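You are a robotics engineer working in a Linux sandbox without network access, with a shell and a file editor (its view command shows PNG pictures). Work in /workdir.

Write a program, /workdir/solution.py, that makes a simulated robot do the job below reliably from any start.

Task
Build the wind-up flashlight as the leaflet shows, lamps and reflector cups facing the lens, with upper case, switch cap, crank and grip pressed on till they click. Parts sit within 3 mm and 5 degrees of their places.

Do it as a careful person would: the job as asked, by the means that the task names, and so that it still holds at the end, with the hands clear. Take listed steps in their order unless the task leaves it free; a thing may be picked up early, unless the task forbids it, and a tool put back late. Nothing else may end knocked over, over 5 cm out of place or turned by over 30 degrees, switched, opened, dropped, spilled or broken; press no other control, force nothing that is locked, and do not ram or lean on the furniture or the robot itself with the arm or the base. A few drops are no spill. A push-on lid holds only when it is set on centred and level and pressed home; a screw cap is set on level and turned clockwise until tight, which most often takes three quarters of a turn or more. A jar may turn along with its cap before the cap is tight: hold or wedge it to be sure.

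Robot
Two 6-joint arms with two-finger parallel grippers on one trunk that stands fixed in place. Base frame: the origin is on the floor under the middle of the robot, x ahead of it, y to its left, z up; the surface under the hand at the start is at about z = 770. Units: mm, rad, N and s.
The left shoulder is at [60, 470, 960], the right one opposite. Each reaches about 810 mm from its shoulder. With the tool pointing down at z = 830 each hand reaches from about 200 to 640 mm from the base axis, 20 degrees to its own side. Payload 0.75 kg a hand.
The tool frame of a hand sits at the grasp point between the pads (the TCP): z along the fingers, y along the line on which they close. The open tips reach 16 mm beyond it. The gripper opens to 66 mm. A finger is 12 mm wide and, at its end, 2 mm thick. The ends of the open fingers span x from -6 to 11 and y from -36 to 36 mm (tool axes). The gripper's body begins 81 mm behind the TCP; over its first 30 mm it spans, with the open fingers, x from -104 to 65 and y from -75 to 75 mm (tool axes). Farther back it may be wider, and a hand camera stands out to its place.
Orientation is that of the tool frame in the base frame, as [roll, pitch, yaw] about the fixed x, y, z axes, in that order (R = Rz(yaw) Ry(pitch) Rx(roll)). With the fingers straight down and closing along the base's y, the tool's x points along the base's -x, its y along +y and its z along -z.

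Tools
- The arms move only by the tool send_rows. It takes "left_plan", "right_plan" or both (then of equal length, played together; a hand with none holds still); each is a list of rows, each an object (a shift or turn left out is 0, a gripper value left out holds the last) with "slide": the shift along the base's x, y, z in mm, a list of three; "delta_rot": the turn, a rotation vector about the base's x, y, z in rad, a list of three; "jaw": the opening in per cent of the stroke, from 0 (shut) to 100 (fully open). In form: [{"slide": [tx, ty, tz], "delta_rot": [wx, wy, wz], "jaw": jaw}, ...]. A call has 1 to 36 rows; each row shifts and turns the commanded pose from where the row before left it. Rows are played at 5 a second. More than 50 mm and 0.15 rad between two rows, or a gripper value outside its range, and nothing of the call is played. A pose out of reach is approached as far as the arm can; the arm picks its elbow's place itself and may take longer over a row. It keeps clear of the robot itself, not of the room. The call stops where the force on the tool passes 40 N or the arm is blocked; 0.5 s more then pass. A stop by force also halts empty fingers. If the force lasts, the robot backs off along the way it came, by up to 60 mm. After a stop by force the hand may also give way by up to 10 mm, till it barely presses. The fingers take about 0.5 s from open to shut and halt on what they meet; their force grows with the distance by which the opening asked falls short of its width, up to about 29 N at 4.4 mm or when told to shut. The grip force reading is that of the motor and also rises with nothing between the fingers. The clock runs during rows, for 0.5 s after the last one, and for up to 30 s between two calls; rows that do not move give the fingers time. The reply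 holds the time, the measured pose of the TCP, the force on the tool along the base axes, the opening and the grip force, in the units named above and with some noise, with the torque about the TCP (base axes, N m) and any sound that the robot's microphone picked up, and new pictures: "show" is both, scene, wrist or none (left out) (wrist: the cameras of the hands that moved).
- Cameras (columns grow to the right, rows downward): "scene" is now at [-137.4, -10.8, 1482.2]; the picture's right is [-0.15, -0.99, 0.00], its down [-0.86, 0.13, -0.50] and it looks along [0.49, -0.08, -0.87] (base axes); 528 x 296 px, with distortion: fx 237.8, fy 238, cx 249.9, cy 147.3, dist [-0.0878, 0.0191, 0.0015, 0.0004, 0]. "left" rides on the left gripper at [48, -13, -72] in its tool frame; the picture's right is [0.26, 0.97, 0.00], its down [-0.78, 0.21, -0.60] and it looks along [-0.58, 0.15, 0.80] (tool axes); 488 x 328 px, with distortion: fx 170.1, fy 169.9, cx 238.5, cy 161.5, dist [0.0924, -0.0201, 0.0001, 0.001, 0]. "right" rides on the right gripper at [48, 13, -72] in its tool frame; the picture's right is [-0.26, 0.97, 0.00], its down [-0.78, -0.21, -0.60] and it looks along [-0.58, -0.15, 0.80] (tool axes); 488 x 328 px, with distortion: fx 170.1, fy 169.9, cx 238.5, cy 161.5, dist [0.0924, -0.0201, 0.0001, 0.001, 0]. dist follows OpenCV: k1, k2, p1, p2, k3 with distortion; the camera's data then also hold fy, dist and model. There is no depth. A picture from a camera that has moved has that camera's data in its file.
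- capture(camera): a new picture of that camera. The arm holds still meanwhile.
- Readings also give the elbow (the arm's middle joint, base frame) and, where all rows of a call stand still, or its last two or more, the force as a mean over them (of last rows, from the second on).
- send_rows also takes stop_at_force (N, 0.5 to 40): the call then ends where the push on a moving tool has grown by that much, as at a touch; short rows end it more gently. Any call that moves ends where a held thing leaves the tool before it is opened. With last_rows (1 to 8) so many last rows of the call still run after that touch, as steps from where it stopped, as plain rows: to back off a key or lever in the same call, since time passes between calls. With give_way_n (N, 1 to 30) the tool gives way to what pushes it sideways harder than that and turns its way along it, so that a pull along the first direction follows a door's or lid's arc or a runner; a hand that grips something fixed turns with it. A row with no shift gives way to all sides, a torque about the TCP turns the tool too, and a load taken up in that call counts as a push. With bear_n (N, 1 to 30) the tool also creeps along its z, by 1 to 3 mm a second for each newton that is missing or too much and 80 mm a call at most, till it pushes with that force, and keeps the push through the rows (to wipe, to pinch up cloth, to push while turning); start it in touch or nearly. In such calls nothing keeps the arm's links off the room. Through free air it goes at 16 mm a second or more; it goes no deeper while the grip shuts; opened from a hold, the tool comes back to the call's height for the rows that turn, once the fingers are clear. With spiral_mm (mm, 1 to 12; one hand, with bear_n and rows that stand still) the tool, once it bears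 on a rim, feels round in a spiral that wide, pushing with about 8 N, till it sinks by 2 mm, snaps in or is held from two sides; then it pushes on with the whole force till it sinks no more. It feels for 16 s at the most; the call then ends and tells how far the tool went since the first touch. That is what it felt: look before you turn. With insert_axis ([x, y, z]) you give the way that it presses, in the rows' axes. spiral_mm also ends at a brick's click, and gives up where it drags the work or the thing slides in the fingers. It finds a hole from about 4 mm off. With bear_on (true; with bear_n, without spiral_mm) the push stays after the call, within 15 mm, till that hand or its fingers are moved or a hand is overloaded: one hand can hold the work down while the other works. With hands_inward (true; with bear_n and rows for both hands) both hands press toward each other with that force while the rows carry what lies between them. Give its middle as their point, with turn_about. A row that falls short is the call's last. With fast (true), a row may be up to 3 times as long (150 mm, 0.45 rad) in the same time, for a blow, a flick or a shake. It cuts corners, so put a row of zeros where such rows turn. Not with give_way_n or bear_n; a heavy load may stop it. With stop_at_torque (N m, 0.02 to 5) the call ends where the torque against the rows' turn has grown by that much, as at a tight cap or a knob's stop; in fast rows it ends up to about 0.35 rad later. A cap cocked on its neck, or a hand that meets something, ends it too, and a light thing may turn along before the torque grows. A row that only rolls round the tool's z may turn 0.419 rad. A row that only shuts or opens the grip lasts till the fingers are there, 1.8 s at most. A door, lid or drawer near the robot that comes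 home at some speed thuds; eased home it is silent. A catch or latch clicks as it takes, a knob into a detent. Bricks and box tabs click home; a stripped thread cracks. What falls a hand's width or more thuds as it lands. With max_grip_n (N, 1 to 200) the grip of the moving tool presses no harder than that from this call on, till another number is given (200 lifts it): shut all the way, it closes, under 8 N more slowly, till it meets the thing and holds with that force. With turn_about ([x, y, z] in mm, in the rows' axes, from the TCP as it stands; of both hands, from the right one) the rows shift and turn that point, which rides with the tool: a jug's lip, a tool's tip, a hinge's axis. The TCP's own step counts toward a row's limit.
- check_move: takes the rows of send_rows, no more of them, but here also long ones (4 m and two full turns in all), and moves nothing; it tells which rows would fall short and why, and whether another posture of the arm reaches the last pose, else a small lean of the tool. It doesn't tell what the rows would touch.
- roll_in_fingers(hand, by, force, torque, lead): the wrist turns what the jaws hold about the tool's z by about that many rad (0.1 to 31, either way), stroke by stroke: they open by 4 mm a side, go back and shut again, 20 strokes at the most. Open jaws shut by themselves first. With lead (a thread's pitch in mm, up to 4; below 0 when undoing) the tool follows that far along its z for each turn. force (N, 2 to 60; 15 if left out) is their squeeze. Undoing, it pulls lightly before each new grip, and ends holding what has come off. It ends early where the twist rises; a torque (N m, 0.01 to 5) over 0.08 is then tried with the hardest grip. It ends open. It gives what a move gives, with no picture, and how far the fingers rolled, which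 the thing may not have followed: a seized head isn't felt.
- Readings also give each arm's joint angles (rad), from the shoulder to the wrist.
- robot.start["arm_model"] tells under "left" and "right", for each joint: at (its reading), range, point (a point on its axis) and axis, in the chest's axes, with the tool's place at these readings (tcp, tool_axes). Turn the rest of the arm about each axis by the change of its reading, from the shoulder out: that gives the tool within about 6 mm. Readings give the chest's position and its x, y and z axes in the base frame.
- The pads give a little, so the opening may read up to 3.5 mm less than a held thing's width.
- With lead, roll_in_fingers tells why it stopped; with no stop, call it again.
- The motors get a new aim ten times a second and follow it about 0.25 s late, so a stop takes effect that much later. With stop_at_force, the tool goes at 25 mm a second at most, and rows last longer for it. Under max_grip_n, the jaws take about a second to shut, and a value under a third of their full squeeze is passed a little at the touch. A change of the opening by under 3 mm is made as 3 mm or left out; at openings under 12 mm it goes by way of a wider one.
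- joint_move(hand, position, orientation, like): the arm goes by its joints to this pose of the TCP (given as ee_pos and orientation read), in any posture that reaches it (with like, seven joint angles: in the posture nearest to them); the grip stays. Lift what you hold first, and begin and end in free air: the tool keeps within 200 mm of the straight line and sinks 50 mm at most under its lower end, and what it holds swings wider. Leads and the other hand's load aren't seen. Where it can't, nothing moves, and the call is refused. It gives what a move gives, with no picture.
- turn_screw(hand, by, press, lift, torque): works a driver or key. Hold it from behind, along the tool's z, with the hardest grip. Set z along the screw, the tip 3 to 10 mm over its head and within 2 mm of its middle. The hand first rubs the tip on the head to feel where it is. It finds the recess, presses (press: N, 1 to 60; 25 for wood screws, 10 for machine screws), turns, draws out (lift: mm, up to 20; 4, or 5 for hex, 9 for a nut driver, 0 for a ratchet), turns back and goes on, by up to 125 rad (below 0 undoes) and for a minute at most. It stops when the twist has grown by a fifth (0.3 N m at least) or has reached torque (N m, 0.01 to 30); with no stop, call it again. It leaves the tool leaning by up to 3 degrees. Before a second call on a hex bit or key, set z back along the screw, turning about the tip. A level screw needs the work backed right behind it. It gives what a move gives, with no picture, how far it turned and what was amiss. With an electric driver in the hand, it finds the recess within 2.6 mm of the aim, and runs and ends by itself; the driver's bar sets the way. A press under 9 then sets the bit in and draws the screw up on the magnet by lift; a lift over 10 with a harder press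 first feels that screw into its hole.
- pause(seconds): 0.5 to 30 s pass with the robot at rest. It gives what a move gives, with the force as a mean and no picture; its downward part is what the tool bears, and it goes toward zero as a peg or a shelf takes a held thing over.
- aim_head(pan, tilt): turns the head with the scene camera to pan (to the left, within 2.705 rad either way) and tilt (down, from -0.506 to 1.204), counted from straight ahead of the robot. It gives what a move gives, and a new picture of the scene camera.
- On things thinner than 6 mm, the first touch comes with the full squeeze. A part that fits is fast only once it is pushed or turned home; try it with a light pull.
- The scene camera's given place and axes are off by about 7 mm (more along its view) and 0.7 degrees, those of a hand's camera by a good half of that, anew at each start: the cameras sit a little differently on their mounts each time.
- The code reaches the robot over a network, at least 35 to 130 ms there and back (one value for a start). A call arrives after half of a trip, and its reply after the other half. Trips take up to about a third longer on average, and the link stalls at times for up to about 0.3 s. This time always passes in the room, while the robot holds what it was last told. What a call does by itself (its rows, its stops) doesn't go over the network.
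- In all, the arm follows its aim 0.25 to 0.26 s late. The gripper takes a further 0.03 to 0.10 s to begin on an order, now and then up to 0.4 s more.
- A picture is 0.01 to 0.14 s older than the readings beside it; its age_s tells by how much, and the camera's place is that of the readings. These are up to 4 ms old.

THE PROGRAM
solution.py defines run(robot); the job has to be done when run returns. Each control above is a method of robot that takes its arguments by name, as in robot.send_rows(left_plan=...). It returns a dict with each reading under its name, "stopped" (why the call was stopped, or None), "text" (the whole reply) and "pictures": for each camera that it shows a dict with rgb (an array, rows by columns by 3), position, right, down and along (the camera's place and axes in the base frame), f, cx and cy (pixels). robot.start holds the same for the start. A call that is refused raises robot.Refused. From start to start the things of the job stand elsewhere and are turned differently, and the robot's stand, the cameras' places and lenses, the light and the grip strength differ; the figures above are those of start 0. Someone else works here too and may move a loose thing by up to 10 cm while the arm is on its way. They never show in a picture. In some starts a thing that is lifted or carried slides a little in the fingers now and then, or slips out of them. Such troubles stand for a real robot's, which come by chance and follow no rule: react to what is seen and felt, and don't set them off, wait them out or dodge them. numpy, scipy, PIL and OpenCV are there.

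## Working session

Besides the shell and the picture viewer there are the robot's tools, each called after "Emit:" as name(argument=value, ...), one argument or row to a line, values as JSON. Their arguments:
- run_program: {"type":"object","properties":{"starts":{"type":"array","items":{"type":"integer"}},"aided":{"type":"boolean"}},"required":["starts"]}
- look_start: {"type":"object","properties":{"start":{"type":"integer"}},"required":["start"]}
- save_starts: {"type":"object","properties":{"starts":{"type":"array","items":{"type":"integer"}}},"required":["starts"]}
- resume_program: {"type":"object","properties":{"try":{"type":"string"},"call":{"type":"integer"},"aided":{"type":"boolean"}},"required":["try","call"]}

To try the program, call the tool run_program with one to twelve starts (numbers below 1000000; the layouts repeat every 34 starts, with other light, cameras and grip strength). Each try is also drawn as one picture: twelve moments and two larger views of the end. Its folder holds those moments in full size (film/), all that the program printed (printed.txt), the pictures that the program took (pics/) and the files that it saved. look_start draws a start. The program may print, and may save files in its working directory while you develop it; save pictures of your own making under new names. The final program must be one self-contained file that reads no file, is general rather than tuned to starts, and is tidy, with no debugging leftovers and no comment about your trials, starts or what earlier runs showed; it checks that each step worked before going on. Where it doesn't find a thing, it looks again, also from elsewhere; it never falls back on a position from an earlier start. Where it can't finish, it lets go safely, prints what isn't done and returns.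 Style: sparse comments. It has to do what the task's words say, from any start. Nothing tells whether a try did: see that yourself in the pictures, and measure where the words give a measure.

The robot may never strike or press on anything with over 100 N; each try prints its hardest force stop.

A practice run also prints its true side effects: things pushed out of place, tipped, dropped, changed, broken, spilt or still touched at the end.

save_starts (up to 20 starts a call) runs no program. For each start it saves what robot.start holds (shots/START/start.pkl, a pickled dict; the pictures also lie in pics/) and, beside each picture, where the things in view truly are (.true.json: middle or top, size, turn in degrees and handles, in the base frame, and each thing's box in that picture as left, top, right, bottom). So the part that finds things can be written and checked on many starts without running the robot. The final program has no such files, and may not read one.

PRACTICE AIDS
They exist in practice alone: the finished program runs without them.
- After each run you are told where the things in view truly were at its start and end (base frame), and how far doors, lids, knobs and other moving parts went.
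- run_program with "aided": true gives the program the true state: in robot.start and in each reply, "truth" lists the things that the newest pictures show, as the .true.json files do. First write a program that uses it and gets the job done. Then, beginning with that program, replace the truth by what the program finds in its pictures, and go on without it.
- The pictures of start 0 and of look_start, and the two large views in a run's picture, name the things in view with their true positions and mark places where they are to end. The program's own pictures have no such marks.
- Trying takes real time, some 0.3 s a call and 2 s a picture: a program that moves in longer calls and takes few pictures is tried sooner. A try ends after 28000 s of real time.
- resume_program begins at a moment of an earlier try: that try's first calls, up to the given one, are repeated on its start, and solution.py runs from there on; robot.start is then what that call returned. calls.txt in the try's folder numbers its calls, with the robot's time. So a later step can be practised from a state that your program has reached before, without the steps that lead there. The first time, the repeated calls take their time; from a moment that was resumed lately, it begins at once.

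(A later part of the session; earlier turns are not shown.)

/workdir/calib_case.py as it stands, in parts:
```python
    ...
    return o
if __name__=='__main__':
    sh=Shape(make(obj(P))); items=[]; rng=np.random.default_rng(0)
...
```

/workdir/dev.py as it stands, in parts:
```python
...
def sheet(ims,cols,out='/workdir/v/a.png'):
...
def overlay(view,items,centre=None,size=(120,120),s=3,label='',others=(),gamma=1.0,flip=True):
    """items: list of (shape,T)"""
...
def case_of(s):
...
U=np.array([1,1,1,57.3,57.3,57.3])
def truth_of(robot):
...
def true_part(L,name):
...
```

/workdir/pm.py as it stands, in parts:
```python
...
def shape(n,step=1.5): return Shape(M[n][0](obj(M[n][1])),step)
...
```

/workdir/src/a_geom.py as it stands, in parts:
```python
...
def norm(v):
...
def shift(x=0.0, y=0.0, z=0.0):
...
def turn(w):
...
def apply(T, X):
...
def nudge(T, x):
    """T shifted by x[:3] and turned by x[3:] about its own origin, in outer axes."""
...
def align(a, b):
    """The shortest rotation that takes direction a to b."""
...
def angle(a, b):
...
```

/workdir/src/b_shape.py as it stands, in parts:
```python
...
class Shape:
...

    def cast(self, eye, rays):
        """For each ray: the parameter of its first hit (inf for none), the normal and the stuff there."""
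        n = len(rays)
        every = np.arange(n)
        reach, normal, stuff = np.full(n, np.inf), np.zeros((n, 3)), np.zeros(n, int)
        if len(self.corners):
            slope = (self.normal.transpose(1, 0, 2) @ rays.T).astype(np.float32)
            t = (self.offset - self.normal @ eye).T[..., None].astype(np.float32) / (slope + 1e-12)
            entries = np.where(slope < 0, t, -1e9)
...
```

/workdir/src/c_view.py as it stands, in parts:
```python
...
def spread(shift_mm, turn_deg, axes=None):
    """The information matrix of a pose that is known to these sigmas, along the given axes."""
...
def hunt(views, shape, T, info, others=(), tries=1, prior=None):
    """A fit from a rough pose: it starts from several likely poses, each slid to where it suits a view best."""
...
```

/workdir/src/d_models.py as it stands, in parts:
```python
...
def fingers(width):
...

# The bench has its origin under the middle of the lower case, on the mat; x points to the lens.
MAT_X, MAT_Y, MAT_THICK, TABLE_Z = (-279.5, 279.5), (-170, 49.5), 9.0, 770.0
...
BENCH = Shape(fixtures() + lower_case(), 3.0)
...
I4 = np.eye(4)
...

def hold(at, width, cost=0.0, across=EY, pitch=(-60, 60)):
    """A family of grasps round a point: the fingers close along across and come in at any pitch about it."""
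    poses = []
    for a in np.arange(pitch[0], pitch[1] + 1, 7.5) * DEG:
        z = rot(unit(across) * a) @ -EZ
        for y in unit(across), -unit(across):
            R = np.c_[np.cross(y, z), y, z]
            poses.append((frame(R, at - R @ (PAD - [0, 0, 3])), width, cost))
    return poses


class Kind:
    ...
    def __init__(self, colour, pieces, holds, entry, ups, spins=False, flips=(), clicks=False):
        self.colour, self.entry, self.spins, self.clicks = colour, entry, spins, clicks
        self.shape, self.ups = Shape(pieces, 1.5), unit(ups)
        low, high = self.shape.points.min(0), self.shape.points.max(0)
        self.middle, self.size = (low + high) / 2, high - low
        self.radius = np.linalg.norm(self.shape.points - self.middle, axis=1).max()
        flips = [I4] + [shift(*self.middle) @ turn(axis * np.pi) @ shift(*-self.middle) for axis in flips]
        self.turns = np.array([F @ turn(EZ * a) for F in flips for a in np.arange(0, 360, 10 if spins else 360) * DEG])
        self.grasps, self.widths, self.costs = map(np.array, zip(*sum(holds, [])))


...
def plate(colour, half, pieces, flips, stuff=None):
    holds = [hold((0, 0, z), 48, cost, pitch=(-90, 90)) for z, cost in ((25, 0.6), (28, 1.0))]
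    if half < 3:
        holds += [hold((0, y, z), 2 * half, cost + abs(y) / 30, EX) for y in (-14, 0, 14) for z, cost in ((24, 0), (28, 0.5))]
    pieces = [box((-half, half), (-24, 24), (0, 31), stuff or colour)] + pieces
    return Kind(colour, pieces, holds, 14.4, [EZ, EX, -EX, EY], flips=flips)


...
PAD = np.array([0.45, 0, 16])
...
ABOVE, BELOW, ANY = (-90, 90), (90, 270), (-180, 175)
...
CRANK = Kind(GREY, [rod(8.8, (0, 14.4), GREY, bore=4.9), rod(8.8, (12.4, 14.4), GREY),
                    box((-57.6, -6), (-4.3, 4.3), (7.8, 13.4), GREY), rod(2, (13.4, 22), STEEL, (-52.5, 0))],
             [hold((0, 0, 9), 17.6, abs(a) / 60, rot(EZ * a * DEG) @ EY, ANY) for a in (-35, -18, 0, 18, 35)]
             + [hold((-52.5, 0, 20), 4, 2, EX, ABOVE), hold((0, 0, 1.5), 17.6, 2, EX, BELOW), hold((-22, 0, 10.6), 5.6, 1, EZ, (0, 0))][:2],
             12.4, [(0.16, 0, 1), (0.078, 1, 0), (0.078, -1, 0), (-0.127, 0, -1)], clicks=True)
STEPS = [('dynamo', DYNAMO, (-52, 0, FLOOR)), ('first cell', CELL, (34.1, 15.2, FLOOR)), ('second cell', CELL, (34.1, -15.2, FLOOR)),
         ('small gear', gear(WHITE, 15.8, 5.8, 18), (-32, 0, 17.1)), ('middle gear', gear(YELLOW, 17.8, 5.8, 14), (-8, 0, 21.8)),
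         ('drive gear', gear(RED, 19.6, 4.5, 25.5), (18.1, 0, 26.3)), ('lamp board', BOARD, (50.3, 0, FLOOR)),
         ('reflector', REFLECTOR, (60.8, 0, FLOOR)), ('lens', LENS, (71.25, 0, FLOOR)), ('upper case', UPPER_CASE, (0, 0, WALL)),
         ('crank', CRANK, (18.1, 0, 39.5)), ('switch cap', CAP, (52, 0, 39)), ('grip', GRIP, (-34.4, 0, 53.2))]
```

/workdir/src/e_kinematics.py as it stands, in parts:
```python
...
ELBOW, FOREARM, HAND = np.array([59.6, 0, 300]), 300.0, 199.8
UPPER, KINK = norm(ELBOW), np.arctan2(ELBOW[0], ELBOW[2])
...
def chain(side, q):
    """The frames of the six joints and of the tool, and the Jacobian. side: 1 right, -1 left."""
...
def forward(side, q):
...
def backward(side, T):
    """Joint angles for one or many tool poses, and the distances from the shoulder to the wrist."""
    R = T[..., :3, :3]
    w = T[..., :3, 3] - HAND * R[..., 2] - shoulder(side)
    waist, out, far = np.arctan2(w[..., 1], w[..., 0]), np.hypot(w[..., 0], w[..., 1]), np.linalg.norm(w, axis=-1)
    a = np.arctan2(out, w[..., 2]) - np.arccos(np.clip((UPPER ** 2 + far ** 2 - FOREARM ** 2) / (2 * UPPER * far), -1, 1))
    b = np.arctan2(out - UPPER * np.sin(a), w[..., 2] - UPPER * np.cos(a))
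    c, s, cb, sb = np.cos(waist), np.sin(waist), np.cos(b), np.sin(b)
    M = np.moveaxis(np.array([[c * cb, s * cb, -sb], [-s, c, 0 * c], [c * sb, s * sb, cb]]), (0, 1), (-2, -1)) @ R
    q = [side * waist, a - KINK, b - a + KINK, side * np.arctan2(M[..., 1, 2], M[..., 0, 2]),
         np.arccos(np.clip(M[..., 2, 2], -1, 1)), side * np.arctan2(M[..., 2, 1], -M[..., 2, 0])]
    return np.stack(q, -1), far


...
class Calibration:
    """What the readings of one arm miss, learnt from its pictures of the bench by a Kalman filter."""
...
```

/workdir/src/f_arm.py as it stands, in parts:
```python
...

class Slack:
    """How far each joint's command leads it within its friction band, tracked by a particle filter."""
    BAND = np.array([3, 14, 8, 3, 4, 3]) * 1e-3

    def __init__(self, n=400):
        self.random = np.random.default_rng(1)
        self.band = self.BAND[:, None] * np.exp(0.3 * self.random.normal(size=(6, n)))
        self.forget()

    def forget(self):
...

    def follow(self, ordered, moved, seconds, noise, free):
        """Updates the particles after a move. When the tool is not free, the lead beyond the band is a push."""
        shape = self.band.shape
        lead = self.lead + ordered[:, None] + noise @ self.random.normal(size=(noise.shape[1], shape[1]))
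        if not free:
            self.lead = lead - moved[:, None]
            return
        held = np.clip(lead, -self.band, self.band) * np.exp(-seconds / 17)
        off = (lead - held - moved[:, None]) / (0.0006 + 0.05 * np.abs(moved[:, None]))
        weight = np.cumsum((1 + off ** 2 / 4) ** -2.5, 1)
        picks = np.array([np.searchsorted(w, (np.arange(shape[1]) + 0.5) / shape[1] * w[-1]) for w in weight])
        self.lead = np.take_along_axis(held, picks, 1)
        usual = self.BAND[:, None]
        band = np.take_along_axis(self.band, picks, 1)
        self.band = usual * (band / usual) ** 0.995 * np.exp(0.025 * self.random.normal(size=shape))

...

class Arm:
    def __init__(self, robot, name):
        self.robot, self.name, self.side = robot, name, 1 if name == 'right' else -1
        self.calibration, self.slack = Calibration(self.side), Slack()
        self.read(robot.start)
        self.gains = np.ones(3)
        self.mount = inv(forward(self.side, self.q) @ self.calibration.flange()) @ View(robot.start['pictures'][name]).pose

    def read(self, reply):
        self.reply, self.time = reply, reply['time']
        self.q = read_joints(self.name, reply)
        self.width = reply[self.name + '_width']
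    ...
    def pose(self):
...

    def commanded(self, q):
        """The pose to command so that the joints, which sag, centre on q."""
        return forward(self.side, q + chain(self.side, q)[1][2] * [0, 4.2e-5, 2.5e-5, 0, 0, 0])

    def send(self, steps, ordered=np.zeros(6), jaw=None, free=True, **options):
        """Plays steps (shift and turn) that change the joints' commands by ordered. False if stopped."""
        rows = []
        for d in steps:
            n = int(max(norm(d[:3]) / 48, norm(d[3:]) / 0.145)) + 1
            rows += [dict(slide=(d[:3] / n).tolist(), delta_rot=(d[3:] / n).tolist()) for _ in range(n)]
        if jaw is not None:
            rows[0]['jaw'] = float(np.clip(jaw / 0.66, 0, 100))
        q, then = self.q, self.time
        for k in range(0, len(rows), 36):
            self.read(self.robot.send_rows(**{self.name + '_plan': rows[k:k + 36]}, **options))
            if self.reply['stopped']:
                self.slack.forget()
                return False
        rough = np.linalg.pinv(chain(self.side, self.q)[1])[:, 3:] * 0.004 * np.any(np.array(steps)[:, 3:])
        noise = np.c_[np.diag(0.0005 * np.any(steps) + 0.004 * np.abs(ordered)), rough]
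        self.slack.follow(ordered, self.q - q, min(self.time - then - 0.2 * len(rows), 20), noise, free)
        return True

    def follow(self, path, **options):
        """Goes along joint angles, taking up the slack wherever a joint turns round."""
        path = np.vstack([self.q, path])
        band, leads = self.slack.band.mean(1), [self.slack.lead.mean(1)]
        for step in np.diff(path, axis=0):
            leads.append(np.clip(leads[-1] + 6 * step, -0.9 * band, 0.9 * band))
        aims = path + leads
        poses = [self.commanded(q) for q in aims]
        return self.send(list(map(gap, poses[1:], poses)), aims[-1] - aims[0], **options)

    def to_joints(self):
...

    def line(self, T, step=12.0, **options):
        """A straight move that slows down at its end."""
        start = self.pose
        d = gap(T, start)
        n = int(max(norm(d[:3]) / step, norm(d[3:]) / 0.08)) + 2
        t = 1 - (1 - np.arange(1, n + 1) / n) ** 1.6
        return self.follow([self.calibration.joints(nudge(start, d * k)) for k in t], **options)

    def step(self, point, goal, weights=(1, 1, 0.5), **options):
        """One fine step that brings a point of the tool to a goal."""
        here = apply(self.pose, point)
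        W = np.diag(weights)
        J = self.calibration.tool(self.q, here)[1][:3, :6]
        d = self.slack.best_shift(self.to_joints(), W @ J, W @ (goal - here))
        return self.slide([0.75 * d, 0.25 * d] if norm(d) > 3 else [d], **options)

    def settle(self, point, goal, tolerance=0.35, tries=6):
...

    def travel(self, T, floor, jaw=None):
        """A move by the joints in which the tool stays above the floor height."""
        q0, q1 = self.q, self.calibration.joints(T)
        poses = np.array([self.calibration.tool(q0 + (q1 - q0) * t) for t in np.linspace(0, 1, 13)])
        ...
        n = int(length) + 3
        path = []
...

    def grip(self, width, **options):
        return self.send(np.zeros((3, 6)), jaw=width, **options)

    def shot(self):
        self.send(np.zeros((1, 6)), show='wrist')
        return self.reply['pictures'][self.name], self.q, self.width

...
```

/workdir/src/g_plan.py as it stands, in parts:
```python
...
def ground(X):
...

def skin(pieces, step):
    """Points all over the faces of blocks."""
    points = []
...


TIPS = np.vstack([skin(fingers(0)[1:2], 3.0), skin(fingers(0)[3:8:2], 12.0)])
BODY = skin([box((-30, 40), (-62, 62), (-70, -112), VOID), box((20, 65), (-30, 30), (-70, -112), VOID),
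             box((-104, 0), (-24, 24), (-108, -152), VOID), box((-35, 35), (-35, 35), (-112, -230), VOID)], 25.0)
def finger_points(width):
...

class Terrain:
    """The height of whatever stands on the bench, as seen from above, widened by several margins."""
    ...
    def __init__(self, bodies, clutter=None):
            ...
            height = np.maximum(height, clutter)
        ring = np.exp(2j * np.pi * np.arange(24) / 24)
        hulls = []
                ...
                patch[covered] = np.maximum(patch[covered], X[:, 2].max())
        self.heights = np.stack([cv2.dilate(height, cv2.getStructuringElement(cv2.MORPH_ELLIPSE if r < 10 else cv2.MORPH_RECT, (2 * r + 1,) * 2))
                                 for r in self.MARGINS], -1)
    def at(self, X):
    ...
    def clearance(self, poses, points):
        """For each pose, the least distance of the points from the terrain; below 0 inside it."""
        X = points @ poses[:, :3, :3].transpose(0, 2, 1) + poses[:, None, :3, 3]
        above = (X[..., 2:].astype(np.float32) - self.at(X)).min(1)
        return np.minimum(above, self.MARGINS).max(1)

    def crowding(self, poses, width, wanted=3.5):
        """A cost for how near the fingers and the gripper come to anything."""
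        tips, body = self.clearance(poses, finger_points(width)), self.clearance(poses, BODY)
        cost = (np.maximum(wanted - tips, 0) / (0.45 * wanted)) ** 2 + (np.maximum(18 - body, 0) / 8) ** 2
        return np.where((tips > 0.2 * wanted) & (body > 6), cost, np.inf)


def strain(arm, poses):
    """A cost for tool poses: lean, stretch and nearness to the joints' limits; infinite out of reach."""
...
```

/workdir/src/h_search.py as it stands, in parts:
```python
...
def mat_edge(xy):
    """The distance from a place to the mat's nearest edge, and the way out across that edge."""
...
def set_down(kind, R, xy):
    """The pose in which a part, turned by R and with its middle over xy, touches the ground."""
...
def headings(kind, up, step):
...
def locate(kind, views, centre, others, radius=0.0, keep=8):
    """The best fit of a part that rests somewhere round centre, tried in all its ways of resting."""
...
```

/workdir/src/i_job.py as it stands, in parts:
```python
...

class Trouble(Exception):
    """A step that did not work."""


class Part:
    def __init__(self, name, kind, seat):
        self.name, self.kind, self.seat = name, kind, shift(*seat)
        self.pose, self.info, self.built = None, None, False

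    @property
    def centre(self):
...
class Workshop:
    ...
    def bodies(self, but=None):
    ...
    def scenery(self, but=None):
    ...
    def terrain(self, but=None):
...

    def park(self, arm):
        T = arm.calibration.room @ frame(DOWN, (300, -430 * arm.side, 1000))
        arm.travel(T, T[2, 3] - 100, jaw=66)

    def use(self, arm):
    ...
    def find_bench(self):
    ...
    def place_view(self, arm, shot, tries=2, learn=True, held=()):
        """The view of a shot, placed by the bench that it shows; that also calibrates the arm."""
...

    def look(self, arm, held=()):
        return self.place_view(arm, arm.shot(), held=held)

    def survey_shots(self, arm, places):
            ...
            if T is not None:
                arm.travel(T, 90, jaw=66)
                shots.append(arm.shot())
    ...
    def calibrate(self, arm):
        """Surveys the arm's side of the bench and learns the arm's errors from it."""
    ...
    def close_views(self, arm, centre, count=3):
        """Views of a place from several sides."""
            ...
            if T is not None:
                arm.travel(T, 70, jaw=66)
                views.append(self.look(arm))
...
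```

```bash
cd /workdir; python - <<'E'
s=open('src/b_shape.py').read()
s=s.replace('''    def cast(self, eye, rays):''','''    def distance(self, X):
        """About how far points are from the shape; below 0 inside it."""
        blocks = (np.einsum('pfi,ni->npf', self.normal, X) - self.offset).max(-1)
        local = np.einsum('npi,pij->npj', X[:, None] - self.centre, self.axes)
        rods = np.maximum(np.hypot(local[..., 0], local[..., 1]) - self.radius, np.abs(local[..., 2]) - self.half)
        return np.c_[blocks, rods].min(1)

    def cast(self, eye, rays):''')
open('src/b_shape.py','w').write(s)

g=open('src/g_plan.py').read()
a=g.index('def skin('); b=g.index('class Terrain')
hand=g[a:b]; g=g[:a]+g[b:]
hand=hand.replace("skin(fingers(0)[1:2], 3.0), skin(fingers(0)[3:8:2], 12.0)","skin(fingers(0)[1:2], 4.0), skin(fingers(0)[3:8:2], 18.0)").replace("25.0)","32.0)")
s=open('src/d_models.py').read()
s=s.replace("# The bench has its origin",hand+"# The bench has its origin")
s=s.replace("        self.grasps, self.widths, self.costs = map(np.array, zip(*sum(holds, [])))",
"""        holds = [h for h in sum(holds, []) if self.shape.distance(apply(h[0], finger_points(h[1] + 3))).min() > 1.2]
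        self.grasps, self.widths, self.costs = map(np.array, zip(*holds))""")
s=s.replace(", hold((-22, 0, 10.6), 5.6, 1, EZ, (0, 0))][:2],","],")
s=s.replace("hold((-52.5, 0, 20), 4, 2, EX, ABOVE)","hold((-52.5, 0, 20.3), 4, 2, EX, ABOVE)")
open('src/d_models.py','w').write(s)

g=g.replace('''    def crowding(self, poses, width, wanted=3.5):
        """A cost for how near the fingers and the gripper come to anything."""
        tips, body = self.clearance(poses, finger_points(width)), self.clearance(poses, BODY)
        cost = (np.maximum(wanted - tips, 0) / (0.45 * wanted)) ** 2 + (np.maximum(18 - body, 0) / 8) ** 2
        return np.where((tips > 0.2 * wanted) & (body > 6), cost, np.inf)
''','''    def crowding(self, poses, width):
        """A cost for how near the fingers and the gripper come to anything."""
        tips, body = self.clearance(poses, finger_points(width)), self.clearance(poses, BODY)
        cost = (np.maximum(3 - tips, 0) / 1.5) ** 2 + (np.maximum(18 - body, 0) / 8) ** 2
        return np.where((tips > 0.4) & (body > 6), cost, np.inf)

    def lift(self, T, points):
        """How far a pose must rise to pass well over everything."""
        X = apply(T, points)
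        return max(0.0, (self.at(X)[:, -1] + 16 - X[:, 2]).max())

    def free_spots(self, radius, count=9):
        """Places on the mat with the most room round them, well apart."""
        free = (np.abs(self.heights[..., 0]) < 0.1).astype(np.uint8)
        y, x = np.mgrid[:self.SIZE[1], :self.SIZE[0]] + self.CORNER[::-1, None, None]
        on_mat = cv2.distanceTransform((ground(np.dstack([x, y])) == 0).astype(np.uint8), cv2.DIST_L2, 3)
        room = np.minimum(cv2.distanceTransform((self.heights[..., 0] < 0.1).astype(np.uint8), cv2.DIST_L2, 3), on_mat + 15)
        spots = []
        while len(spots) < count and room.max() > radius:
            j, i = np.unravel_index(room.argmax(), room.shape)
            spots.append(self.CORNER + (i, j))
            cv2.circle(room, (int(i), int(j)), 55, 0, -1)
        return spots
''').replace("        free = (np.abs(self.heights[..., 0]) < 0.1).astype(np.uint8)\n","")
g=g.replace('''        X = points @ poses[:, :3, :3].transpose(0, 2, 1) + poses[:, None, :3, 3]
        above = (X[..., 2:].astype(np.float32) - self.at(X)).min(1)
        return np.minimum(above, self.MARGINS).max(1)
''','''        result = []
        for T in np.array_split(poses.astype(np.float32), len(poses) // 300 + 1):
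            X = points.astype(np.float32) @ T[:, :3, :3].transpose(0, 2, 1) + T[:, None, :3, 3]
            result.append(np.minimum((X[..., 2:] - self.at(X)).min(1), self.MARGINS).max(1))
        return np.concatenate(result)
''')
g+='''

# ---------------------------------------------------------------- planning grasps

class Stop:
    """A pose of a part, with what it costs each arm to hold it there by each grasp."""

    def __init__(self, arms, kind, T, play, extra=0.0):
        self.kind, self.T, self.play, self.checked = kind, T, play, False
        z, y = ((T[2, :3] @ kind.turns[:, :3, :3]) @ kind.grasps[:, :3, k].T for k in (2, 1))
        self.turn, self.grasp = np.nonzero((z < -0.36) & (np.abs(y) < 0.4))
        poses = self.poses()
        corners = np.array([[65, 0, -70], [-104, 0, -108], [5.3, 0, 16], [-4.4, 0, 16]])
        low = poses[:, 2, :3] @ corners.T + poses[:, 2, 3:] - ground(poses[:, None, :3, 3])
        cost = (poses[:, 2, 1] / 0.15) ** 2 + extra + np.where((low > [0, 0, 0.4, 0.4]).all(1), 0, np.inf)
        self.costs = np.array([strain(arm, poses) + cost for arm in arms])
        self.keep(np.isfinite(self.costs).any(0))

    def poses(self):
        return self.T @ self.kind.turns[self.turn] @ self.kind.grasps[self.grasp]

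    def keep(self, mask):
        self.turn, self.grasp, self.costs = self.turn[mask], self.grasp[mask], self.costs[:, mask]
        self.least = np.full((len(self.costs), len(self.kind.grasps)), np.inf)
        for least, cost in zip(self.least, self.costs):
            np.minimum.at(least, self.grasp, cost)

    def check(self, terrain):
        poses, widths = self.poses(), self.kind.widths[self.grasp]
        for width in set(widths):
            self.costs[:, widths == width] += terrain.crowding(poses[widths == width], min(width + self.play, 66))
        self.keep(np.isfinite(self.costs).any(0))
        self.checked = True

    def best(self, arm, grasp):
        """The part's pose, of all that look alike, in which this arm best holds it by this grasp."""
        return self.T @ self.kind.turns[self.turn[np.where(self.grasp == grasp, self.costs[arm], np.inf).argmin()]]


def way_stops(arms, kind, terrain):
    """Poses in which a part can be put down on the mat to be taken anew."""
    stops = []
    for spot in terrain.free_spots(np.sort(kind.size)[1] / 2 + 14):
        for up in kind.ups:
            for R in headings(kind, up, np.pi / 6):
                T = set_down(kind, R, spot)
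                X = apply(T, kind.shape.points[::5])
                if ground(X).min() == 0 and terrain.at(X)[:, 5].max() < 0.1 and (T[2, 2] > 0.9 or kind.size.max() < 100):
                    rolls = kind.spins and abs(up[2]) < 0.9
                    stops.append(Stop(arms, kind, T, PICK_PLAY, 0.5 * rolls + 1.5 * (kind.size[0] < 5 and abs(up[0]) < 0.5)))
    return stops


def route(stops, terrain, grasp_costs):
    """The cheapest chain of moves from the first stop to the second: its cost and its first move."""
    while True:
        least = np.array([s.least for s in stops]).reshape(len(stops), -1)
        flat = np.tile(grasp_costs, 2).ravel() if grasp_costs.ndim == 1 else grasp_costs.ravel()
        total, chains = np.where(np.arange(len(stops)) == 0, 0, np.inf), [[] for _ in stops]
        for _ in range(4):
            holding = total[:, None] + least + flat
            source = holding.argmin(0)
            placed = holding.min(0) + least + REGRASP
            before = list(chains)
            for k in np.flatnonzero(placed.min(1) < total - 1e-6):
                g = placed[k].argmin()
                total[k], chains[k] = placed[k, g], before[source[g]] + [(g, k)]
        fresh = [stops[k] for _, k in chains[1] if not stops[k].checked]
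        if not fresh:
            break
        for stop in fresh:
            stop.check(terrain)
    if not chains[1]:
        return np.inf, None
    g, k = chains[1][0]
    arm, grasp = divmod(g, stops[0].least.shape[1])
    return total[1] - REGRASP, (arm, grasp, stops[0].best(arm, grasp), stops[k].best(arm, grasp), k == 1)


def plan(arms, part, terrain):
    """The next move of a part: arm, grasp, its pose now and after, and whether that is its seat."""
    stops = [Stop(arms, part.kind, part.pose, PICK_PLAY), Stop(arms, part.kind, part.seat, SEAT_PLAY)]
    for stop in stops:
        stop.check(terrain)
    costs = part.kind.costs + part.dislike
    cost, move = route(stops, terrain, costs)
    if cost > REGRASP + 1.5:
        cost, move = route(stops + way_stops(arms, part.kind, terrain), terrain, costs)
    return cost, move


PICK_PLAY, SEAT_PLAY, REGRASP = 6.0, 2.5, 3.0
'''
g=g.replace("flat = np.tile(grasp_costs, 2).ravel() if grasp_costs.ndim == 1 else grasp_costs.ravel()","flat = grasp_costs.ravel()")
open('src/g_plan.py','w').write(g)
s=open('src/i_job.py').read()
s=s.replace("self.pose, self.info, self.built = None, None, False","self.pose, self.info, self.built = None, None, False\n        self.dislike = np.zeros((2, len(kind.grasps)))")
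open('src/i_job.py','w').write(s)
E
cat > t20.py <<'E'
from dev import *
class FakeArm:
    def __init__(s,side,B): s.side=side; s.calibration=Calibration(side); s.calibration.room=inv(B); s.name='LR'[side>0]
def rough_pose(L,n,k):
    c,t=true_part(L,n)
    if c is None: return None
    yaw=(t['yaw']+90)*DEG; tilt=t['tilt']
    if tilt>160: up=k.ups[-1] if k is CRANK else -EZ
    elif tilt>70: up=k.ups[1]
    else: up=k.ups[0]
    R=rot(EZ*yaw)@align(up,EZ)
    if 10<tilt<70: R=rot(np.cross(EZ,mat_edge(c)[1])*tilt*DEG)@R
    return set_down(k,R,c)
if __name__=='__main__':
  for L in sys.argv[1].split(',') if sys.argv[1]!='all' else range(34):
    B=case_of(int(L)); arms=[FakeArm(-1,B),FakeArm(1,B)]; P=[Part(*s) for s in STEPS]; out=[]; t0=time.time()
    for p in P: p.pose=rough_pose(L,p.name,p.kind)
    for p in P:
        if p.pose is None: p.pose=p.seat; continue
        ter=Terrain([(BENCH,I4)]+[(o.kind.shape,o.pose) for o in P if o is not p and o.pose is not None]); txt=[]
        for leg in range(4):
            cost,m=plan(arms,p,ter)
            if m is None: txt.append('FAIL'); break
            a,g,T0,T1,last=m; G=p.kind.grasps[g]; l0,l1=(angle((T@G)[:3,2],-EZ)/DEG for T in(T0,T1))
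            txt.append('%s%.0f/%.0f'%(arms[a].name,l0,l1)+('w%.0f'%p.kind.widths[g] if len(set(p.kind.widths))>1 else '')+('=%.1f'%cost if leg==0 else '')); p.pose=T1
            if last: break
        p.pose=p.seat; out.append(p.name.replace(' ','')[:4]+':'+'>'.join(txt))
    print(L,' '.join(out),'%.0fs'%(time.time()-t0),flush=True)
E
OMP_NUM_THREADS=1 python t20.py 0,29,9,24,7,12,32
```

```text
0 dyna:L0/0w9=0.5 firs:L8/8=0.9 seco:L8/8=1.0 smal:L0/0w12=0.0 midd:L9/8w12=0.2 driv:L0/0w9=0.0 lamp:R15/15w3=0.8 refl:R8/8=13.1>R45/45 lens:L37/38w48=7.3 uppe:L0/0=0.0 cran:FAIL swit:R15/15=0.9 grip:R23/67=5.7 3s
29 dyna:L15/15w9=0.8 firs:L30/30=3.5 seco:L30/30=3.7 smal:L15/15w12=0.7 midd:L10/23w12=0.6 driv:L30/30w9=1.5 lamp:R30/30w3=14.8>L45/45w3 refl:FAIL lens:FAIL uppe:L22/23=4.0 cran:FAIL swit:L30/30=2.8 grip:R30/60=7.9 2s
9 dyna:L0/0w9=0.5 firs:L8/8=0.9 seco:L8/8=1.0 smal:L0/0w12=0.0 midd:L8/30w12=1.6 driv:L5/30w9=0.8 lamp:L30/30w3=1.8 refl:R38/38=3.7 lens:L37/38w48=6.5 uppe:L0/0=0.0 cran:R29/38w18=3.2 swit:R45/45=14.6>L38/53 grip:L8/8=10.1>L38/53 4s
24 dyna:L0/0w9=0.5 firs:L15/15=1.6 seco:L15/15=1.5 smal:L0/0w12=0.0 midd:L7/8w12=0.1 driv:L8/8w9=0.1 lamp:R0/0w3=0.1 refl:R0/0=1.4 lens:R30/30w3=11.5>L22/23w48 uppe:L7/8=0.1 cran:FAIL swit:R0/0=0.2 grip:R30/60=5.5 3s
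7 dyna:L23/23w9=1.9 firs:L45/45=5.5 smal:L30/30w12=1.5 midd:L30/30w12=2.4 driv:L38/38w9=2.3 refl:R30/60=7.6 uppe:L37/38=4.9 cran:FAIL grip:L38/53=4.3 1s
12 dyna:R30/30w9=2.4 firs:R23/23=3.2 seco:L7/7=4.8>R23/23 smal:L8/7w12=4.5>R30/30w12 midd:L8/7w12=3.9>R23/23w12 driv:L23/22w9=4.5>R23/23w9 lamp:R15/15w3=0.4 refl:FAIL lens:FAIL uppe:R30/30=2.1 cran:R24/24w4=10.3>R14/23w18 swit:R15/15=0.8 grip:R38/53=4.6 3s
32 dyna:L22/23w9=1.9 firs:R30/30=3.2 seco:L38/38=6.3 smal:L23/23w12=1.2 midd:R16/38w12=2.9 driv:R30/30w9=1.3 lamp:R15/15w3=0.4 refl:FAIL lens:FAIL uppe:R0/0=4.5>R23/23 cran:FAIL swit:R45/45=14.5>R38/53 grip:R30/60=4.4 3s
```

```bash
cd /workdir; python - <<'E'
s=open('src/d_models.py').read()
s=s.replace("def hold(at, width, cost=0.0, across=EY, pitch=(-60, 60)):","def hold(at, width, cost=0.0, across=EY, pitch=(-60, 60), depth=3):").replace("(PAD - [0, 0, 3])","(PAD - EZ * depth)")
s=s.replace("""    if half < 3:
        holds += [hold((0, y, z), 2 * half, cost + abs(y) / 30, EX) for y in (-14, 0, 14) for z, cost in ((24, 0), (28, 0.5))]
""","""    holds += [hold((0, y, z), 2 * half, cost + abs(y) / 30, EX) for y in (-14, 0, 14) for z, cost in ((24, 0), (28, 0.5))]
""")
s=s.replace("[hold((-52.5, 0, 20.3), 4, 2, EX, ABOVE), hold((0, 0, 1.5), 17.6, 2, EX, BELOW)],",
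 "[hold((-52.5, 0.4 * s, 18.6), 4, 2, EX, sorted((45 * s, 53 * s)), 0) for s in (-1, 1)] + [hold((0, 0, 1), 17.6, 2, EX, BELOW)],")
open('src/d_models.py','w').write(s)
g=open('src/g_plan.py').read()
a=g.index("        ring = np.exp("); b=g.index("        self.heights = ")
g=g[:a]+'''        for X in (apply(T, corners_of(piece)) for shape, T in bodies for piece in shape.pieces):
            low = np.clip(np.floor(X[:, :2].min(0)).astype(int) - self.CORNER, 0, None)
            patch = height[low[1]:low[1] + int(np.ptp(X[:, 1])) + 2, low[0]:low[0] + int(np.ptp(X[:, 0])) + 2]
            cells = np.dstack(np.mgrid[:patch.shape[0], :patch.shape[1]][::-1]) + low + self.CORNER
            hull = cv2.convexHull(X[:, :2].astype(np.float32))[:, 0]
            inward = (np.roll(hull, -1, 0) - hull) @ [[0, 1], [-1, 0]]
            covered = (cells @ inward.T >= (hull * inward).sum(1)).all(-1)
            patch[covered] = np.maximum(patch[covered], X[:, 2].max())
'''+g[b:]
g=g.replace("class Terrain:",'''def corners_of(piece):
    if 'corners' in piece:
        return piece['corners']
    a = np.arange(24) * np.pi / 12
    ring = np.c_[np.cos(a), np.sin(a), 0 * a] * piece['radius']
    return np.vstack([ring + EZ * piece['half'], ring - EZ * piece['half']]) @ piece['axes'].T + piece['centre']


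class Terrain:''')
g=g.replace(".min(1), self.MARGINS).max(1))",".min(1), self.MARGINS + 0.5).max(1))")
g=g.replace('''    """A pose of a part, with what it costs each arm to hold it there by each grasp."""

    def __init__(self, arms, kind, T, play, extra=0.0):
        self.kind, self.T, self.play, self.checked = kind, T, play, False
        z, y = ((T[2, :3] @ kind.turns[:, :3, :3]) @ kind.grasps[:, :3, k].T for k in (2, 1))
''','''    """A place for a part, with what it costs each arm to hold it there by each grasp.

    options: pairs of a pose that will do and its cost; play: how far the fingers open there."""

    def __init__(self, arms, kind, options, play):
        self.kind, self.play, self.checked = kind, play, False
        self.places = np.vstack([T @ kind.turns for T, _ in options])
        extra = np.repeat([cost for _, cost in options], len(kind.turns))
        z, y = (self.places[:, 2, :3] @ kind.grasps[:, :3, k].T for k in (2, 1))
''').replace("+ extra + np.where","+ extra[self.turn] + np.where").replace("self.T @ self.kind.turns[self.turn] @","self.places[self.turn] @").replace("return self.T @ self.kind.turns[self.turn[np.where","return self.places[self.turn[np.where")
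g=g.replace("Stop(arms, kind, T, PICK_PLAY, 0.5 * rolls + 1.5 * (kind.size[0] < 5 and abs(up[0]) < 0.5))","Stop(arms, kind, [(T, 0.5 * rolls)], PICK_PLAY)")
g=g.replace("and (T[2, 2] > 0.9 or kind.size.max() < 100):","and steady(kind, T):")
g=g.replace("def way_stops(",'''def steady(kind, T):
    """Whether a part will not tip over, and a large one is the right way up."""
    X = apply(T, kind.shape.points)
    footing = min(cv2.minAreaRect(X[:, :2].astype(np.float32))[1])
    return footing > 0.3 * np.ptp(X[:, 2]) and (T[2, 2] > 0.9 or kind.radius < 50)


def way_stops(''')
g=g.replace("    stops = [Stop(arms, part.kind, part.pose, PICK_PLAY), Stop(arms, part.kind, part.seat, SEAT_PLAY)]",
"""    goals = [(part.seat, 0)] + [(shift(z=0.55 * part.kind.entry) @ part.seat, 1.5)] * (not part.kind.clicks)
    stops = [Stop(arms, part.kind, [(part.pose, 0)], PICK_PLAY), Stop(arms, part.kind, goals, SEAT_PLAY)]""")
open('src/g_plan.py','w').write(g)
s=open('t20.py').read()
s=s.replace("else '')); p.pose=T1","else '')+('^' if last and T1[2,3]-p.seat[2,3]>1 and T1[2,2]>0 else '')); p.pose=T1")
open('t20.py','w').write(s)
E
OMP_NUM_THREADS=1 python t20.py 0,29,9,24,7,12,32,15,8
```

```text
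0 dyna:L0/0w9=0.5 firs:L8/8=0.6 seco:L0/0=0.5 smal:L0/0w12=0.0 midd:L9/8w12=0.2 driv:L0/0w9=0.0 lamp:R15/15w3=0.8 refl:R8/8w48=12.0>R45/45w48 lens:R7/8w48=3.0^ uppe:L0/0=0.0 cran:R37/54w4=12.4>L9/0w18 swit:R15/15=0.9 grip:R23/67=5.7 3s
29 dyna:L15/15w9=0.8 firs:L30/30=3.5 seco:L30/30=3.0 smal:L15/15w12=0.7 midd:L10/23w12=0.6 driv:L30/30w9=1.5 lamp:FAIL refl:R45/45w12=11.9^ lens:R45/45w3=10.1^ uppe:L22/23=4.0 cran:L45/46w4=16.7>L39/30w18 swit:L30/30=2.6 grip:R30/60=7.9 2s
9 dyna:L0/0w9=0.5 firs:L8/8=0.6 seco:L0/0=0.5 smal:L0/0w12=0.0 midd:L8/30w12=1.6 driv:L5/30w9=0.8 lamp:L30/30w3=1.8 refl:R38/38w48=3.3 lens:R30/30w48=4.8^ uppe:L0/0=0.0 cran:R29/38w18=3.2 swit:R45/45=14.5>L38/53 grip:L8/8=9.4>L38/53 4s
24 dyna:L0/0w9=0.5 firs:L15/15=1.3 seco:L8/8=1.1 smal:L0/0w12=0.0 midd:L7/8w12=0.1 driv:L8/8w9=0.1 lamp:R0/0w3=0.1 refl:R0/0w48=1.1 lens:R8/8w48=2.0 uppe:L7/8=0.1 cran:R45/45w18=18.6>R38/53w4 swit:R0/0=0.2 grip:R30/60=5.5 3s
7 dyna:L23/23w9=1.9 firs:L45/45=5.2 smal:L30/30w12=1.5 midd:L30/30w12=2.4 driv:L38/38w9=2.3 refl:R30/60w48=7.6 uppe:L37/38=4.9 cran:R37/54w4=16.1>R36/45w18 grip:L38/53=4.3 1s
12 dyna:R30/30w9=2.4 firs:R23/23=2.6 seco:L22/22=4.6>R15/15 smal:L8/7w12=4.5>R30/30w12 midd:L8/7w12=3.9>R23/23w12 driv:L23/22w9=4.5>R23/23w9 lamp:R15/15w3=0.4 refl:R45/45w48=14.4>R15/15w48 lens:R15/15w48=3.3^ uppe:R30/30=2.1 cran:FAIL swit:R15/15=0.8 grip:R38/53=4.6 3s
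32 dyna:L22/23w9=1.9 firs:R30/30=2.9 seco:L38/38=5.5^ smal:L23/23w12=1.2 midd:R16/38w12=2.7 driv:R30/30w9=1.3 lamp:R15/15w3=0.4 refl:R15/30w12=5.1>R15/15w48 lens:R7/8w48=3.0^ uppe:R0/0=4.5>R23/23 cran:FAIL swit:R45/45=14.5>R38/53 grip:R30/60=4.4 3s
15 dyna:L37/38w9=3.4 firs:L23/23=2.3 seco:L15/15=1.9 smal:L8/8w12=0.1 midd:L14/30w12=1.7 driv:L15/15w9=0.5 lamp:R38/38w3=4.2 refl:R38/38w48=3.6 lens:R38/38w48=5.3^ uppe:L15/15=0.7 cran:R45/46w4=14.5>L32/23w18 swit:L23/23=1.1 grip:R38/53=4.5 2s
8 dyna:L23/23w9=2.3 firs:L45/45=5.3 seco:L38/38=5.2^ smal:L30/30w12=1.5 midd:L13/30w12=1.8 driv:L38/38w9=2.3 lamp:R38/38w3=3.2 refl:R45/45w48=5.9 lens:R45/45w48=6.6^ uppe:L37/38=4.9 cran:R16/16w18=22.2>R37/54w4>R36/45w18 swit:R30/30=1.9 grip:R23/67=6.1 2s
```

```bash
cd /workdir; python - <<'E'
s=open('src/e_kinematics.py').read()
s=s.replace('''    a = np.arctan2(out, w[..., 2]) - np.arccos(np.clip((UPPER ** 2 + far ** 2 - FOREARM ** 2) / (2 * UPPER * far), -1, 1))
    b = np.arctan2(out - UPPER * np.sin(a), w[..., 2] - UPPER * np.cos(a))
''','''    span, line = np.minimum(far, 600), np.arctan2(out, w[..., 2])
    a, b = (line + s * np.arccos(np.clip((near ** 2 + span ** 2 - other ** 2) / (2 * near * span), -1, 1))
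            for s, near, other in ((-1, UPPER, FOREARM), (1, FOREARM, UPPER)))
''')
open('src/e_kinematics.py','w').write(s)
s=open('src/f_arm.py').read()
s=s.replace("class Slack:",'''class Trouble(Exception):
    """A step that did not work."""


class Slack:''')
s=s.replace("class Arm:\n","class Arm:\n    STIFFNESS = np.array([43, 265, 227, 10, 37, 10]) * 1e3\n\n")
s=s.replace('''    def commanded(self, q):
        """The pose to command so that the joints, which sag, centre on q."""
        return forward(self.side, q + chain(self.side, q)[1][2] * [0, 4.2e-5, 2.5e-5, 0, 0, 0])
''','''    def sag(self, q):
        return chain(self.side, q)[1][2] * [0, 4.2e-5, 2.5e-5, 0, 0, 0]

    def aim(self, aims, **options):
        """Moves the joints' commands from the first of aims through the others."""
        poses = [forward(self.side, q + self.sag(q)) for q in aims]
        return self.send(list(map(gap, poses[1:], poses)), aims[-1] - aims[0], **options)
''')
s=s.replace('''        aims = path + leads
        poses = [self.commanded(q) for q in aims]
        return self.send(list(map(gap, poses[1:], poses)), aims[-1] - aims[0], **options)
''','''        self.aim(path + leads, **options)
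''')
s=s.replace("free=True, **options):\n        \"\"\"Plays steps (shift and turn) that change the joints' commands by ordered. False if stopped.\"\"\"","free=True, **options):\n        \"\"\"Plays steps (shift and turn) that change the joints' commands by ordered.\"\"\"")
s=s.replace('''            if self.reply['stopped']:
                self.slack.forget()
                return False
''','''            if self.reply['stopped']:
                self.slack.forget()
                if 'now the measured one' in self.reply['stopped']:
                    self.slack.lead[:] = -self.sag(self.q)[:, None]
                if free:
                    raise Trouble(self.reply['stopped'])
                return
''').replace("noise, free)\n        return True\n","noise, free)\n")
a=s.index("    def travel("); b=s.index("    def grip(")
s=s[:a]+'''    def travel(self, T, lift, jaw=None):
        """A move by the joints, raised wherever lift(pose) asks for it."""
        joints, tool = self.calibration.joints, self.calibration.tool
        start, end = (shift(z=lift(S)) @ S for S in (self.pose, T))
        q0, q1 = joints(start), joints(end)
        poses = [tool(q0 + (q1 - q0) * t) for t in np.linspace(0, 1, 13)]
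        n = int(sum(max(norm(d[:3]) / 30, norm(d[3:]) / 0.1) for d in map(gap, poses[1:], poses))) + 3
        t = np.arange(1, n) / n
        poses = [tool(q0 + (q1 - q0) * k) for k in 0.35 * t + 0.65 * t * t * (3 - 2 * t)]
        lifts = np.array([lift(S) for S in poses])
        poses = [shift(z=(lifts - 8 * np.abs(np.arange(n - 1) - k)).max()) @ S for k, S in enumerate(poses)]
        self.follow([joints(S) for S in straight(self.pose, start) + poses + [end] + straight(end, T)], jaw=jaw)

    def push(self, point, force, rows=6):
        """Loads the joints so that a point of the tool, which is in touch, pushes with a force."""
        J = self.calibration.tool(self.q, apply(self.pose, point))[1][:3, :6]
        lead = J.T @ force / self.STIFFNESS
        lead += np.clip(3 * lead, -self.slack.BAND, self.slack.BAND)
        self.aim(self.q + np.linspace(self.slack.lead.mean(1), lead, rows + 1), free=False)

'''+s[b:]
a=s.index("    def line("); b=s.index("    def step(")
s=s[:a]+'''    def line(self, T, **options):
        self.follow([self.calibration.joints(S) for S in straight(self.pose, T) or [T]], **options)

'''+s[b:]
s=s.replace("class Arm:\n",'''def straight(start, end):
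    """Poses along a straight move that slows down at its end."""
    d = gap(end, start)
    size = max(norm(d[:3]) / 12, norm(d[3:]) / 0.08)
    n = int(size) + 2 if size > 0.05 else 0
    return [nudge(start, d * (1 - (1 - (k + 1) / n) ** 1.6)) for k in range(n)]


class Arm:
''')
s=s.replace("        return self.send(np.zeros((3, 6)), jaw=width, **options)","        self.send(np.zeros((3, 6)), jaw=width, free=False, **options)")
s=s.replace("self.send(np.zeros((1, 6)), show='wrist')","self.send(np.zeros((1, 6)), show='wrist', free=free)").replace("def shot(self):","def shot(self, free=True):")
open('src/f_arm.py','w').write(s)

s=open('src/i_job.py').read()
s=s.replace('''class Trouble(Exception):
    """A step that did not work."""


''','')
s=s.replace("        arm.travel(T, T[2, 3] - 100, jaw=66)","        self.go(arm, T, 66, self.terrain() if arm.calibration.room is not I4 else None)")
s=s.replace("arm.travel(T, 90, jaw=66)","self.go(arm, T, 66, terrain, spare=45)").replace("arm.travel(T, 70, jaw=66)","self.go(arm, T, 66, terrain)")
s=s.replace("    def park(",'''    def go(self, arm, T, jaw, terrain, load=np.zeros((0, 3)), spare=0):
        points = np.vstack([finger_points(max(arm.width, jaw or 0))[::7], BODY, load])
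        arm.travel(T, lambda S: terrain.lift(shift(z=-spare) @ S, points) if terrain else 0, jaw)

    def park(''')
s=s.replace("    def look(self, arm, held=()):\n        return self.place_view(arm, arm.shot(), held=held)","    def look(self, arm, held=(), free=True):\n        return self.place_view(arm, arm.shot(free), held=held)")
s+='''
    def inspect(self, part, centre):
        arm = self.arms[int(centre[0] > -20)]
        views = self.close_views(arm, centre)
        fit = locate(part.kind, views, centre, self.scenery(part))
        self.note(part, 'inspect', fit, views[0])
        part.pose = fit.T


def about(info, point):
    """Information on a pose about a point, told about an origin from which the point lies so."""
    lever = np.eye(6)
    lever[:3, 3:] = np.cross(np.eye(3), point).T
    return lever.T @ info @ lever


class Builder(Workshop):
    def note(self, *args):
        pass

    def hover(self, arm, T, tolerance=0.9):
        """Goes straight to a pose and sees to it that the tool is turned as asked."""
        arm.line(T)
        for _ in range(3):
            if norm(gap(T, arm.pose)[3:]) > tolerance * DEG:
                arm.line(T)

    def take(self, arm, part, grasp):
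        """Grips a part and lifts it; returns its pose in the hand."""
        kind, G, width = part.kind, part.kind.grasps[grasp], part.kind.widths[grasp]
        self.go(arm, shift(z=28) @ part.pose @ G, np.clip(width + PICK_PLAY, 10, 66), self.terrain())
        fit = hunt([self.look(arm)], kind.shape, part.pose, about(spread([0.8, 0.8, 0.3], [1, 1, 1.5]), part.pose[:3, :3] @ kind.middle), self.scenery(part))
        self.note(part, 'before', fit, fit.outlines[0].view, gap(fit.T, part.pose))
        part.pose = fit.T
        self.hover(arm, shift(z=9) @ part.pose @ G)
        fit = hunt([self.look(arm)], kind.shape, part.pose, about(spread([0.4, 0.4, 0.3], [1, 1, 1]), part.pose[:3, :3] @ kind.middle), self.scenery(part))
        self.note(part, 'near', fit, fit.outlines[0].view, gap(fit.T, part.pose))
        part.pose = fit.T
        goal = apply(part.pose @ G, PAD)
        for z in 6, 3, 1:
            arm.step(PAD, goal + EZ * z)
        arm.settle(PAD, goal, 0.45)
        d = gap(inv(arm.pose) @ part.pose @ G @ shift(*PAD), shift(*PAD))
        self.note(part, 'grasp miss', None, None, d)
        H = nudge(shift(*PAD), d * [1, 0, 1, 0, 1, 0]) @ shift(*-PAD) @ inv(G)
        arm.grip(0)
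        self.note(part, 'shut', None, None, None, arm)
        part.pose = None
        start = apply(arm.pose, PAD)
        for z in 3, 7, 12:
            arm.step(PAD, start + EZ * z)
        return H

    def in_hand(self, arm, part, H, sure=False, free=True):
        shape = part.kind.shape
        view = self.look(arm, [(shape, H)], free)
        view.bodies.pop()
        tool = view.pose @ inv(arm.mount)
        scale = 0.5 if sure else 1
        info = spread(np.array([0.6, 0.3, 0.5]) * scale, np.array([0.8, 2, 0.8]) * scale, tool[:3, :3])
        fit = hunt([view], shape, tool @ H, about(info, tool[:3, :3] @ (PAD - H[:3, 3])), self.scenery(part))
        self.note(part, 'in hand', fit, view, gap(inv(tool) @ fit.T, H))
        return inv(tool) @ fit.T

    def lower(self, arm, point, goal, depth):
        """Lowers a point of the tool over a goal until it is down to depth or blocked; returns its height."""
        heights, stalls = [apply(arm.pose, point)[2] - goal[2]], 0
        while heights[-1] > depth + 0.4 and stalls < 2 and len(heights) < 25:
            arm.step(point, goal + EZ * max(heights[-1] - 2.2, depth - 0.6), free=False)
            heights.append(apply(arm.pose, point)[2] - goal[2])
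            stalls = stalls + 1 if heights[-2] - heights[-1] < 0.3 else 0
            self.note(None, 'lower', None, None, apply(arm.pose, point) - goal, arm)
        return heights[-1]

    def let_go(self, arm, width):
        arm.grip(width)
        arm.push(PAD, np.zeros(3), 2)
        start = apply(arm.pose, PAD)
        for z in 3, 7, 12, 18:
            arm.step(PAD, start + EZ * z)

    def put_down(self, arm, part, H, T):
        self.go(arm, shift(z=15) @ T @ inv(H), None, self.terrain(), apply(H, part.kind.shape.points[::5]))
        H = self.in_hand(arm, part, H)
        self.hover(arm, shift(z=7) @ T @ inv(H))
        self.lower(arm, PAD, apply(T @ inv(H), PAD), -0.3)
        self.let_go(arm, min(arm.width + 2 + PICK_PLAY, 66))
        part.pose = T

    def insert(self, arm, part, H, T, width):
        kind = part.kind
        rise = T[2, 3] - part.seat[2, 3] if T[2, 2] > 0 else apply(T, kind.middle)[2] - apply(part.seat, kind.middle)[2]
        T = shift(z=-rise) @ T
        tip = apply(inv(T), part.seat[:3, 3])
        self.go(arm, shift(z=kind.entry + 18) @ T @ inv(H), None, self.terrain(), apply(H, kind.shape.points[::5]))
        H = self.in_hand(arm, part, H)
        self.hover(arm, shift(z=kind.entry + 6) @ T @ inv(H), 0.6)
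        H = self.in_hand(arm, part, H, True)
        point, goal = apply(H, tip), part.seat[:3, 3]
        self.note(part, 'turn', None, None, gap(arm.pose @ H, T))
        arm.settle(point, goal + EZ * (kind.entry + 2.2), 0.3, 8)
        height = self.lower(arm, point, goal, rise)
        if height > max(kind.entry - 2, rise + 1):
            arm.send(np.zeros((2, 6)), free=False, bear_n=4, spiral_mm=3, insert_axis=[0, 0, -1])
            self.note(part, 'spiral', None, None, apply(arm.pose, point) - goal, arm)
        if apply(arm.pose, point)[2] - goal[2] > rise + 1 or kind.clicks:
            for force in (4, 8, 14, 20, 26) if kind.clicks else (4, 8):
                arm.push(point, -EZ * force, 3)
                self.note(part, 'push %d' % force, None, None, apply(arm.pose, point) - goal, arm)
                if 'click' in arm.reply['text']:
                    break
        arm.push(point, np.zeros(3), 3)
        self.note(part, 'relaxed', None, None, apply(arm.pose, point) - goal, arm)
        self.let_go(arm, min(width + SEAT_PLAY + 0.5, 66))
        part.pose = T
        views = self.close_views(arm, part.centre, 2)
        fit = hunt(views, kind.shape, T, spread([1, 1, 3], 3), self.scenery(part), 4)
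        self.note(part, 'seated', fit, views[0], gap(fit.T, T))

    def build(self, part):
        for _ in range(4):
            cost, move = plan(self.arms, part, self.terrain(part))
            if move is None:
                raise Trouble('no grasp')
            k, grasp, part.pose, T, last = move
            arm, G = self.arms[k], part.kind.grasps[grasp]
            print(part.name, arm.name, 'cost %.1f' % cost, 'w', part.kind.widths[grasp], 'lean %.0f/%.0f' % tuple(angle((S @ G)[:3, 2], -EZ) / DEG for S in (part.pose, T)), last)
            self.use(arm)
            H = self.take(arm, part, grasp)
            if last:
                return self.insert(arm, part, H, T, part.kind.widths[grasp])
            self.put_down(arm, part, H, T)
            self.inspect(part, part.centre)
'''
open('src/i_job.py','w').write(s)
E
cat >> dev.py <<'E'
class Dev(Builder):
    ims=[]; low=[]
    def note(self,part,tag,fit=None,view=None,d=None,arm=None):
        if tag=='lower': self.low.append('%.1f,%.1f,%.1f'%tuple(d)); return
        if self.low: print('   lower',' '.join(self.low)); self.low.clear()
        s='   '+tag
        if fit is not None: s+=' %.2f'%fit.score
        if d is not None: s+=' '+','.join('%.1f'%x for x in d*U[:len(d)])
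        if arm is not None:
            r=arm.reply; s+=' w%.1f F%s'%(arm.width,','.join('%.0f'%x for x in r[arm.name+'_contact_force']))
            s+=' '+' | '.join(l[:110] for l in r['text'].split('\n') if not l.startswith(('left_','right_','time','chest','head','truth','left joints','right joints')))
        print(s,flush=True)
        if fit is not None and view is not None:
            w=max(70,part.kind.radius*2.6*view.f/norm(view.pose[:3,3]-apply(fit.T,part.kind.middle)))
            self.ims.append(overlay(view,[(part.kind.shape,fit.T)],None,(w,w),180/w,part.name[:7]+' '+tag,gamma=.75,others=self.scenery(part)))
            k=(len(self.ims)-1)//40; sheet(self.ims[k*40:],10,'ov%d.png'%k)
    def save(self,name,calls):
        st=dict(calls=calls,parts=[(p.pose,p.built) for p in self.parts],active=self.active and self.active.name,arms=[{k:v for k,v in a.__dict__.items() if k not in('robot','calibration','slack','reply')}|dict(cal=a.calibration.__dict__,slack=a.slack.__dict__) for a in self.arms])
        pickle.dump(st,open(name+'.pkl','wb')); print('saved',name,calls)
    def load(self,fn):
        st=pickle.load(open(fn,'rb'))
        for p,(T,b) in zip(self.parts,st['parts']): p.pose,p.built=T,b
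        for a,d in zip(self.arms,st['arms']):
            a.calibration.__dict__.update(d.pop('cal')); a.slack.__dict__.update(d.pop('slack')); a.__dict__.update(d)
            if a.name==st['active']: self.active=a
class Count:
    def __init__(s,r,n=0): s.r=r; s.n=n; s.start=r.start; s.Refused=r.Refused
    def __getattr__(s,k):
        f=getattr(s.r,k)
        def g(*a,**kw): s.n+=1; return f(*a,**kw)
        return g
E
cat > solution.py <<'E'
import sys; sys.path.insert(0,'/workdir')
from dev import *
from t20 import rough_pose
import traceback
def run(robot):
    robot=Count(robot); L=truth_of(robot); ws=Dev(robot); ws.find_bench()
    for p in ws.parts: p.pose=rough_pose(L,p.name,p.kind)
    keep=[p.pose for p in ws.parts]
    for p in ws.parts: p.pose=None
    for a in ws.arms: ws.calibrate(a)
    for p,T in zip(ws.parts,keep): p.pose=T
    for k,p in enumerate(ws.parts):
        ws.save('s%d'%k,robot.n)
        try: ws.inspect(p,p.centre); ws.build(p)
        except Exception: traceback.print_exc(file=sys.stdout); break
    print('end',robot.n,time.process_time())
E
OMP_NUM_THREADS=1 python -c "from dev import *"; cat runs/018_start9/calls.txt | head -5
```

```text
1 2.1 s send_rows
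2 6.1 s send_rows
3 7.6 s aim_head
4 11.2 s send_rows
5 12.0 s send_rows
```

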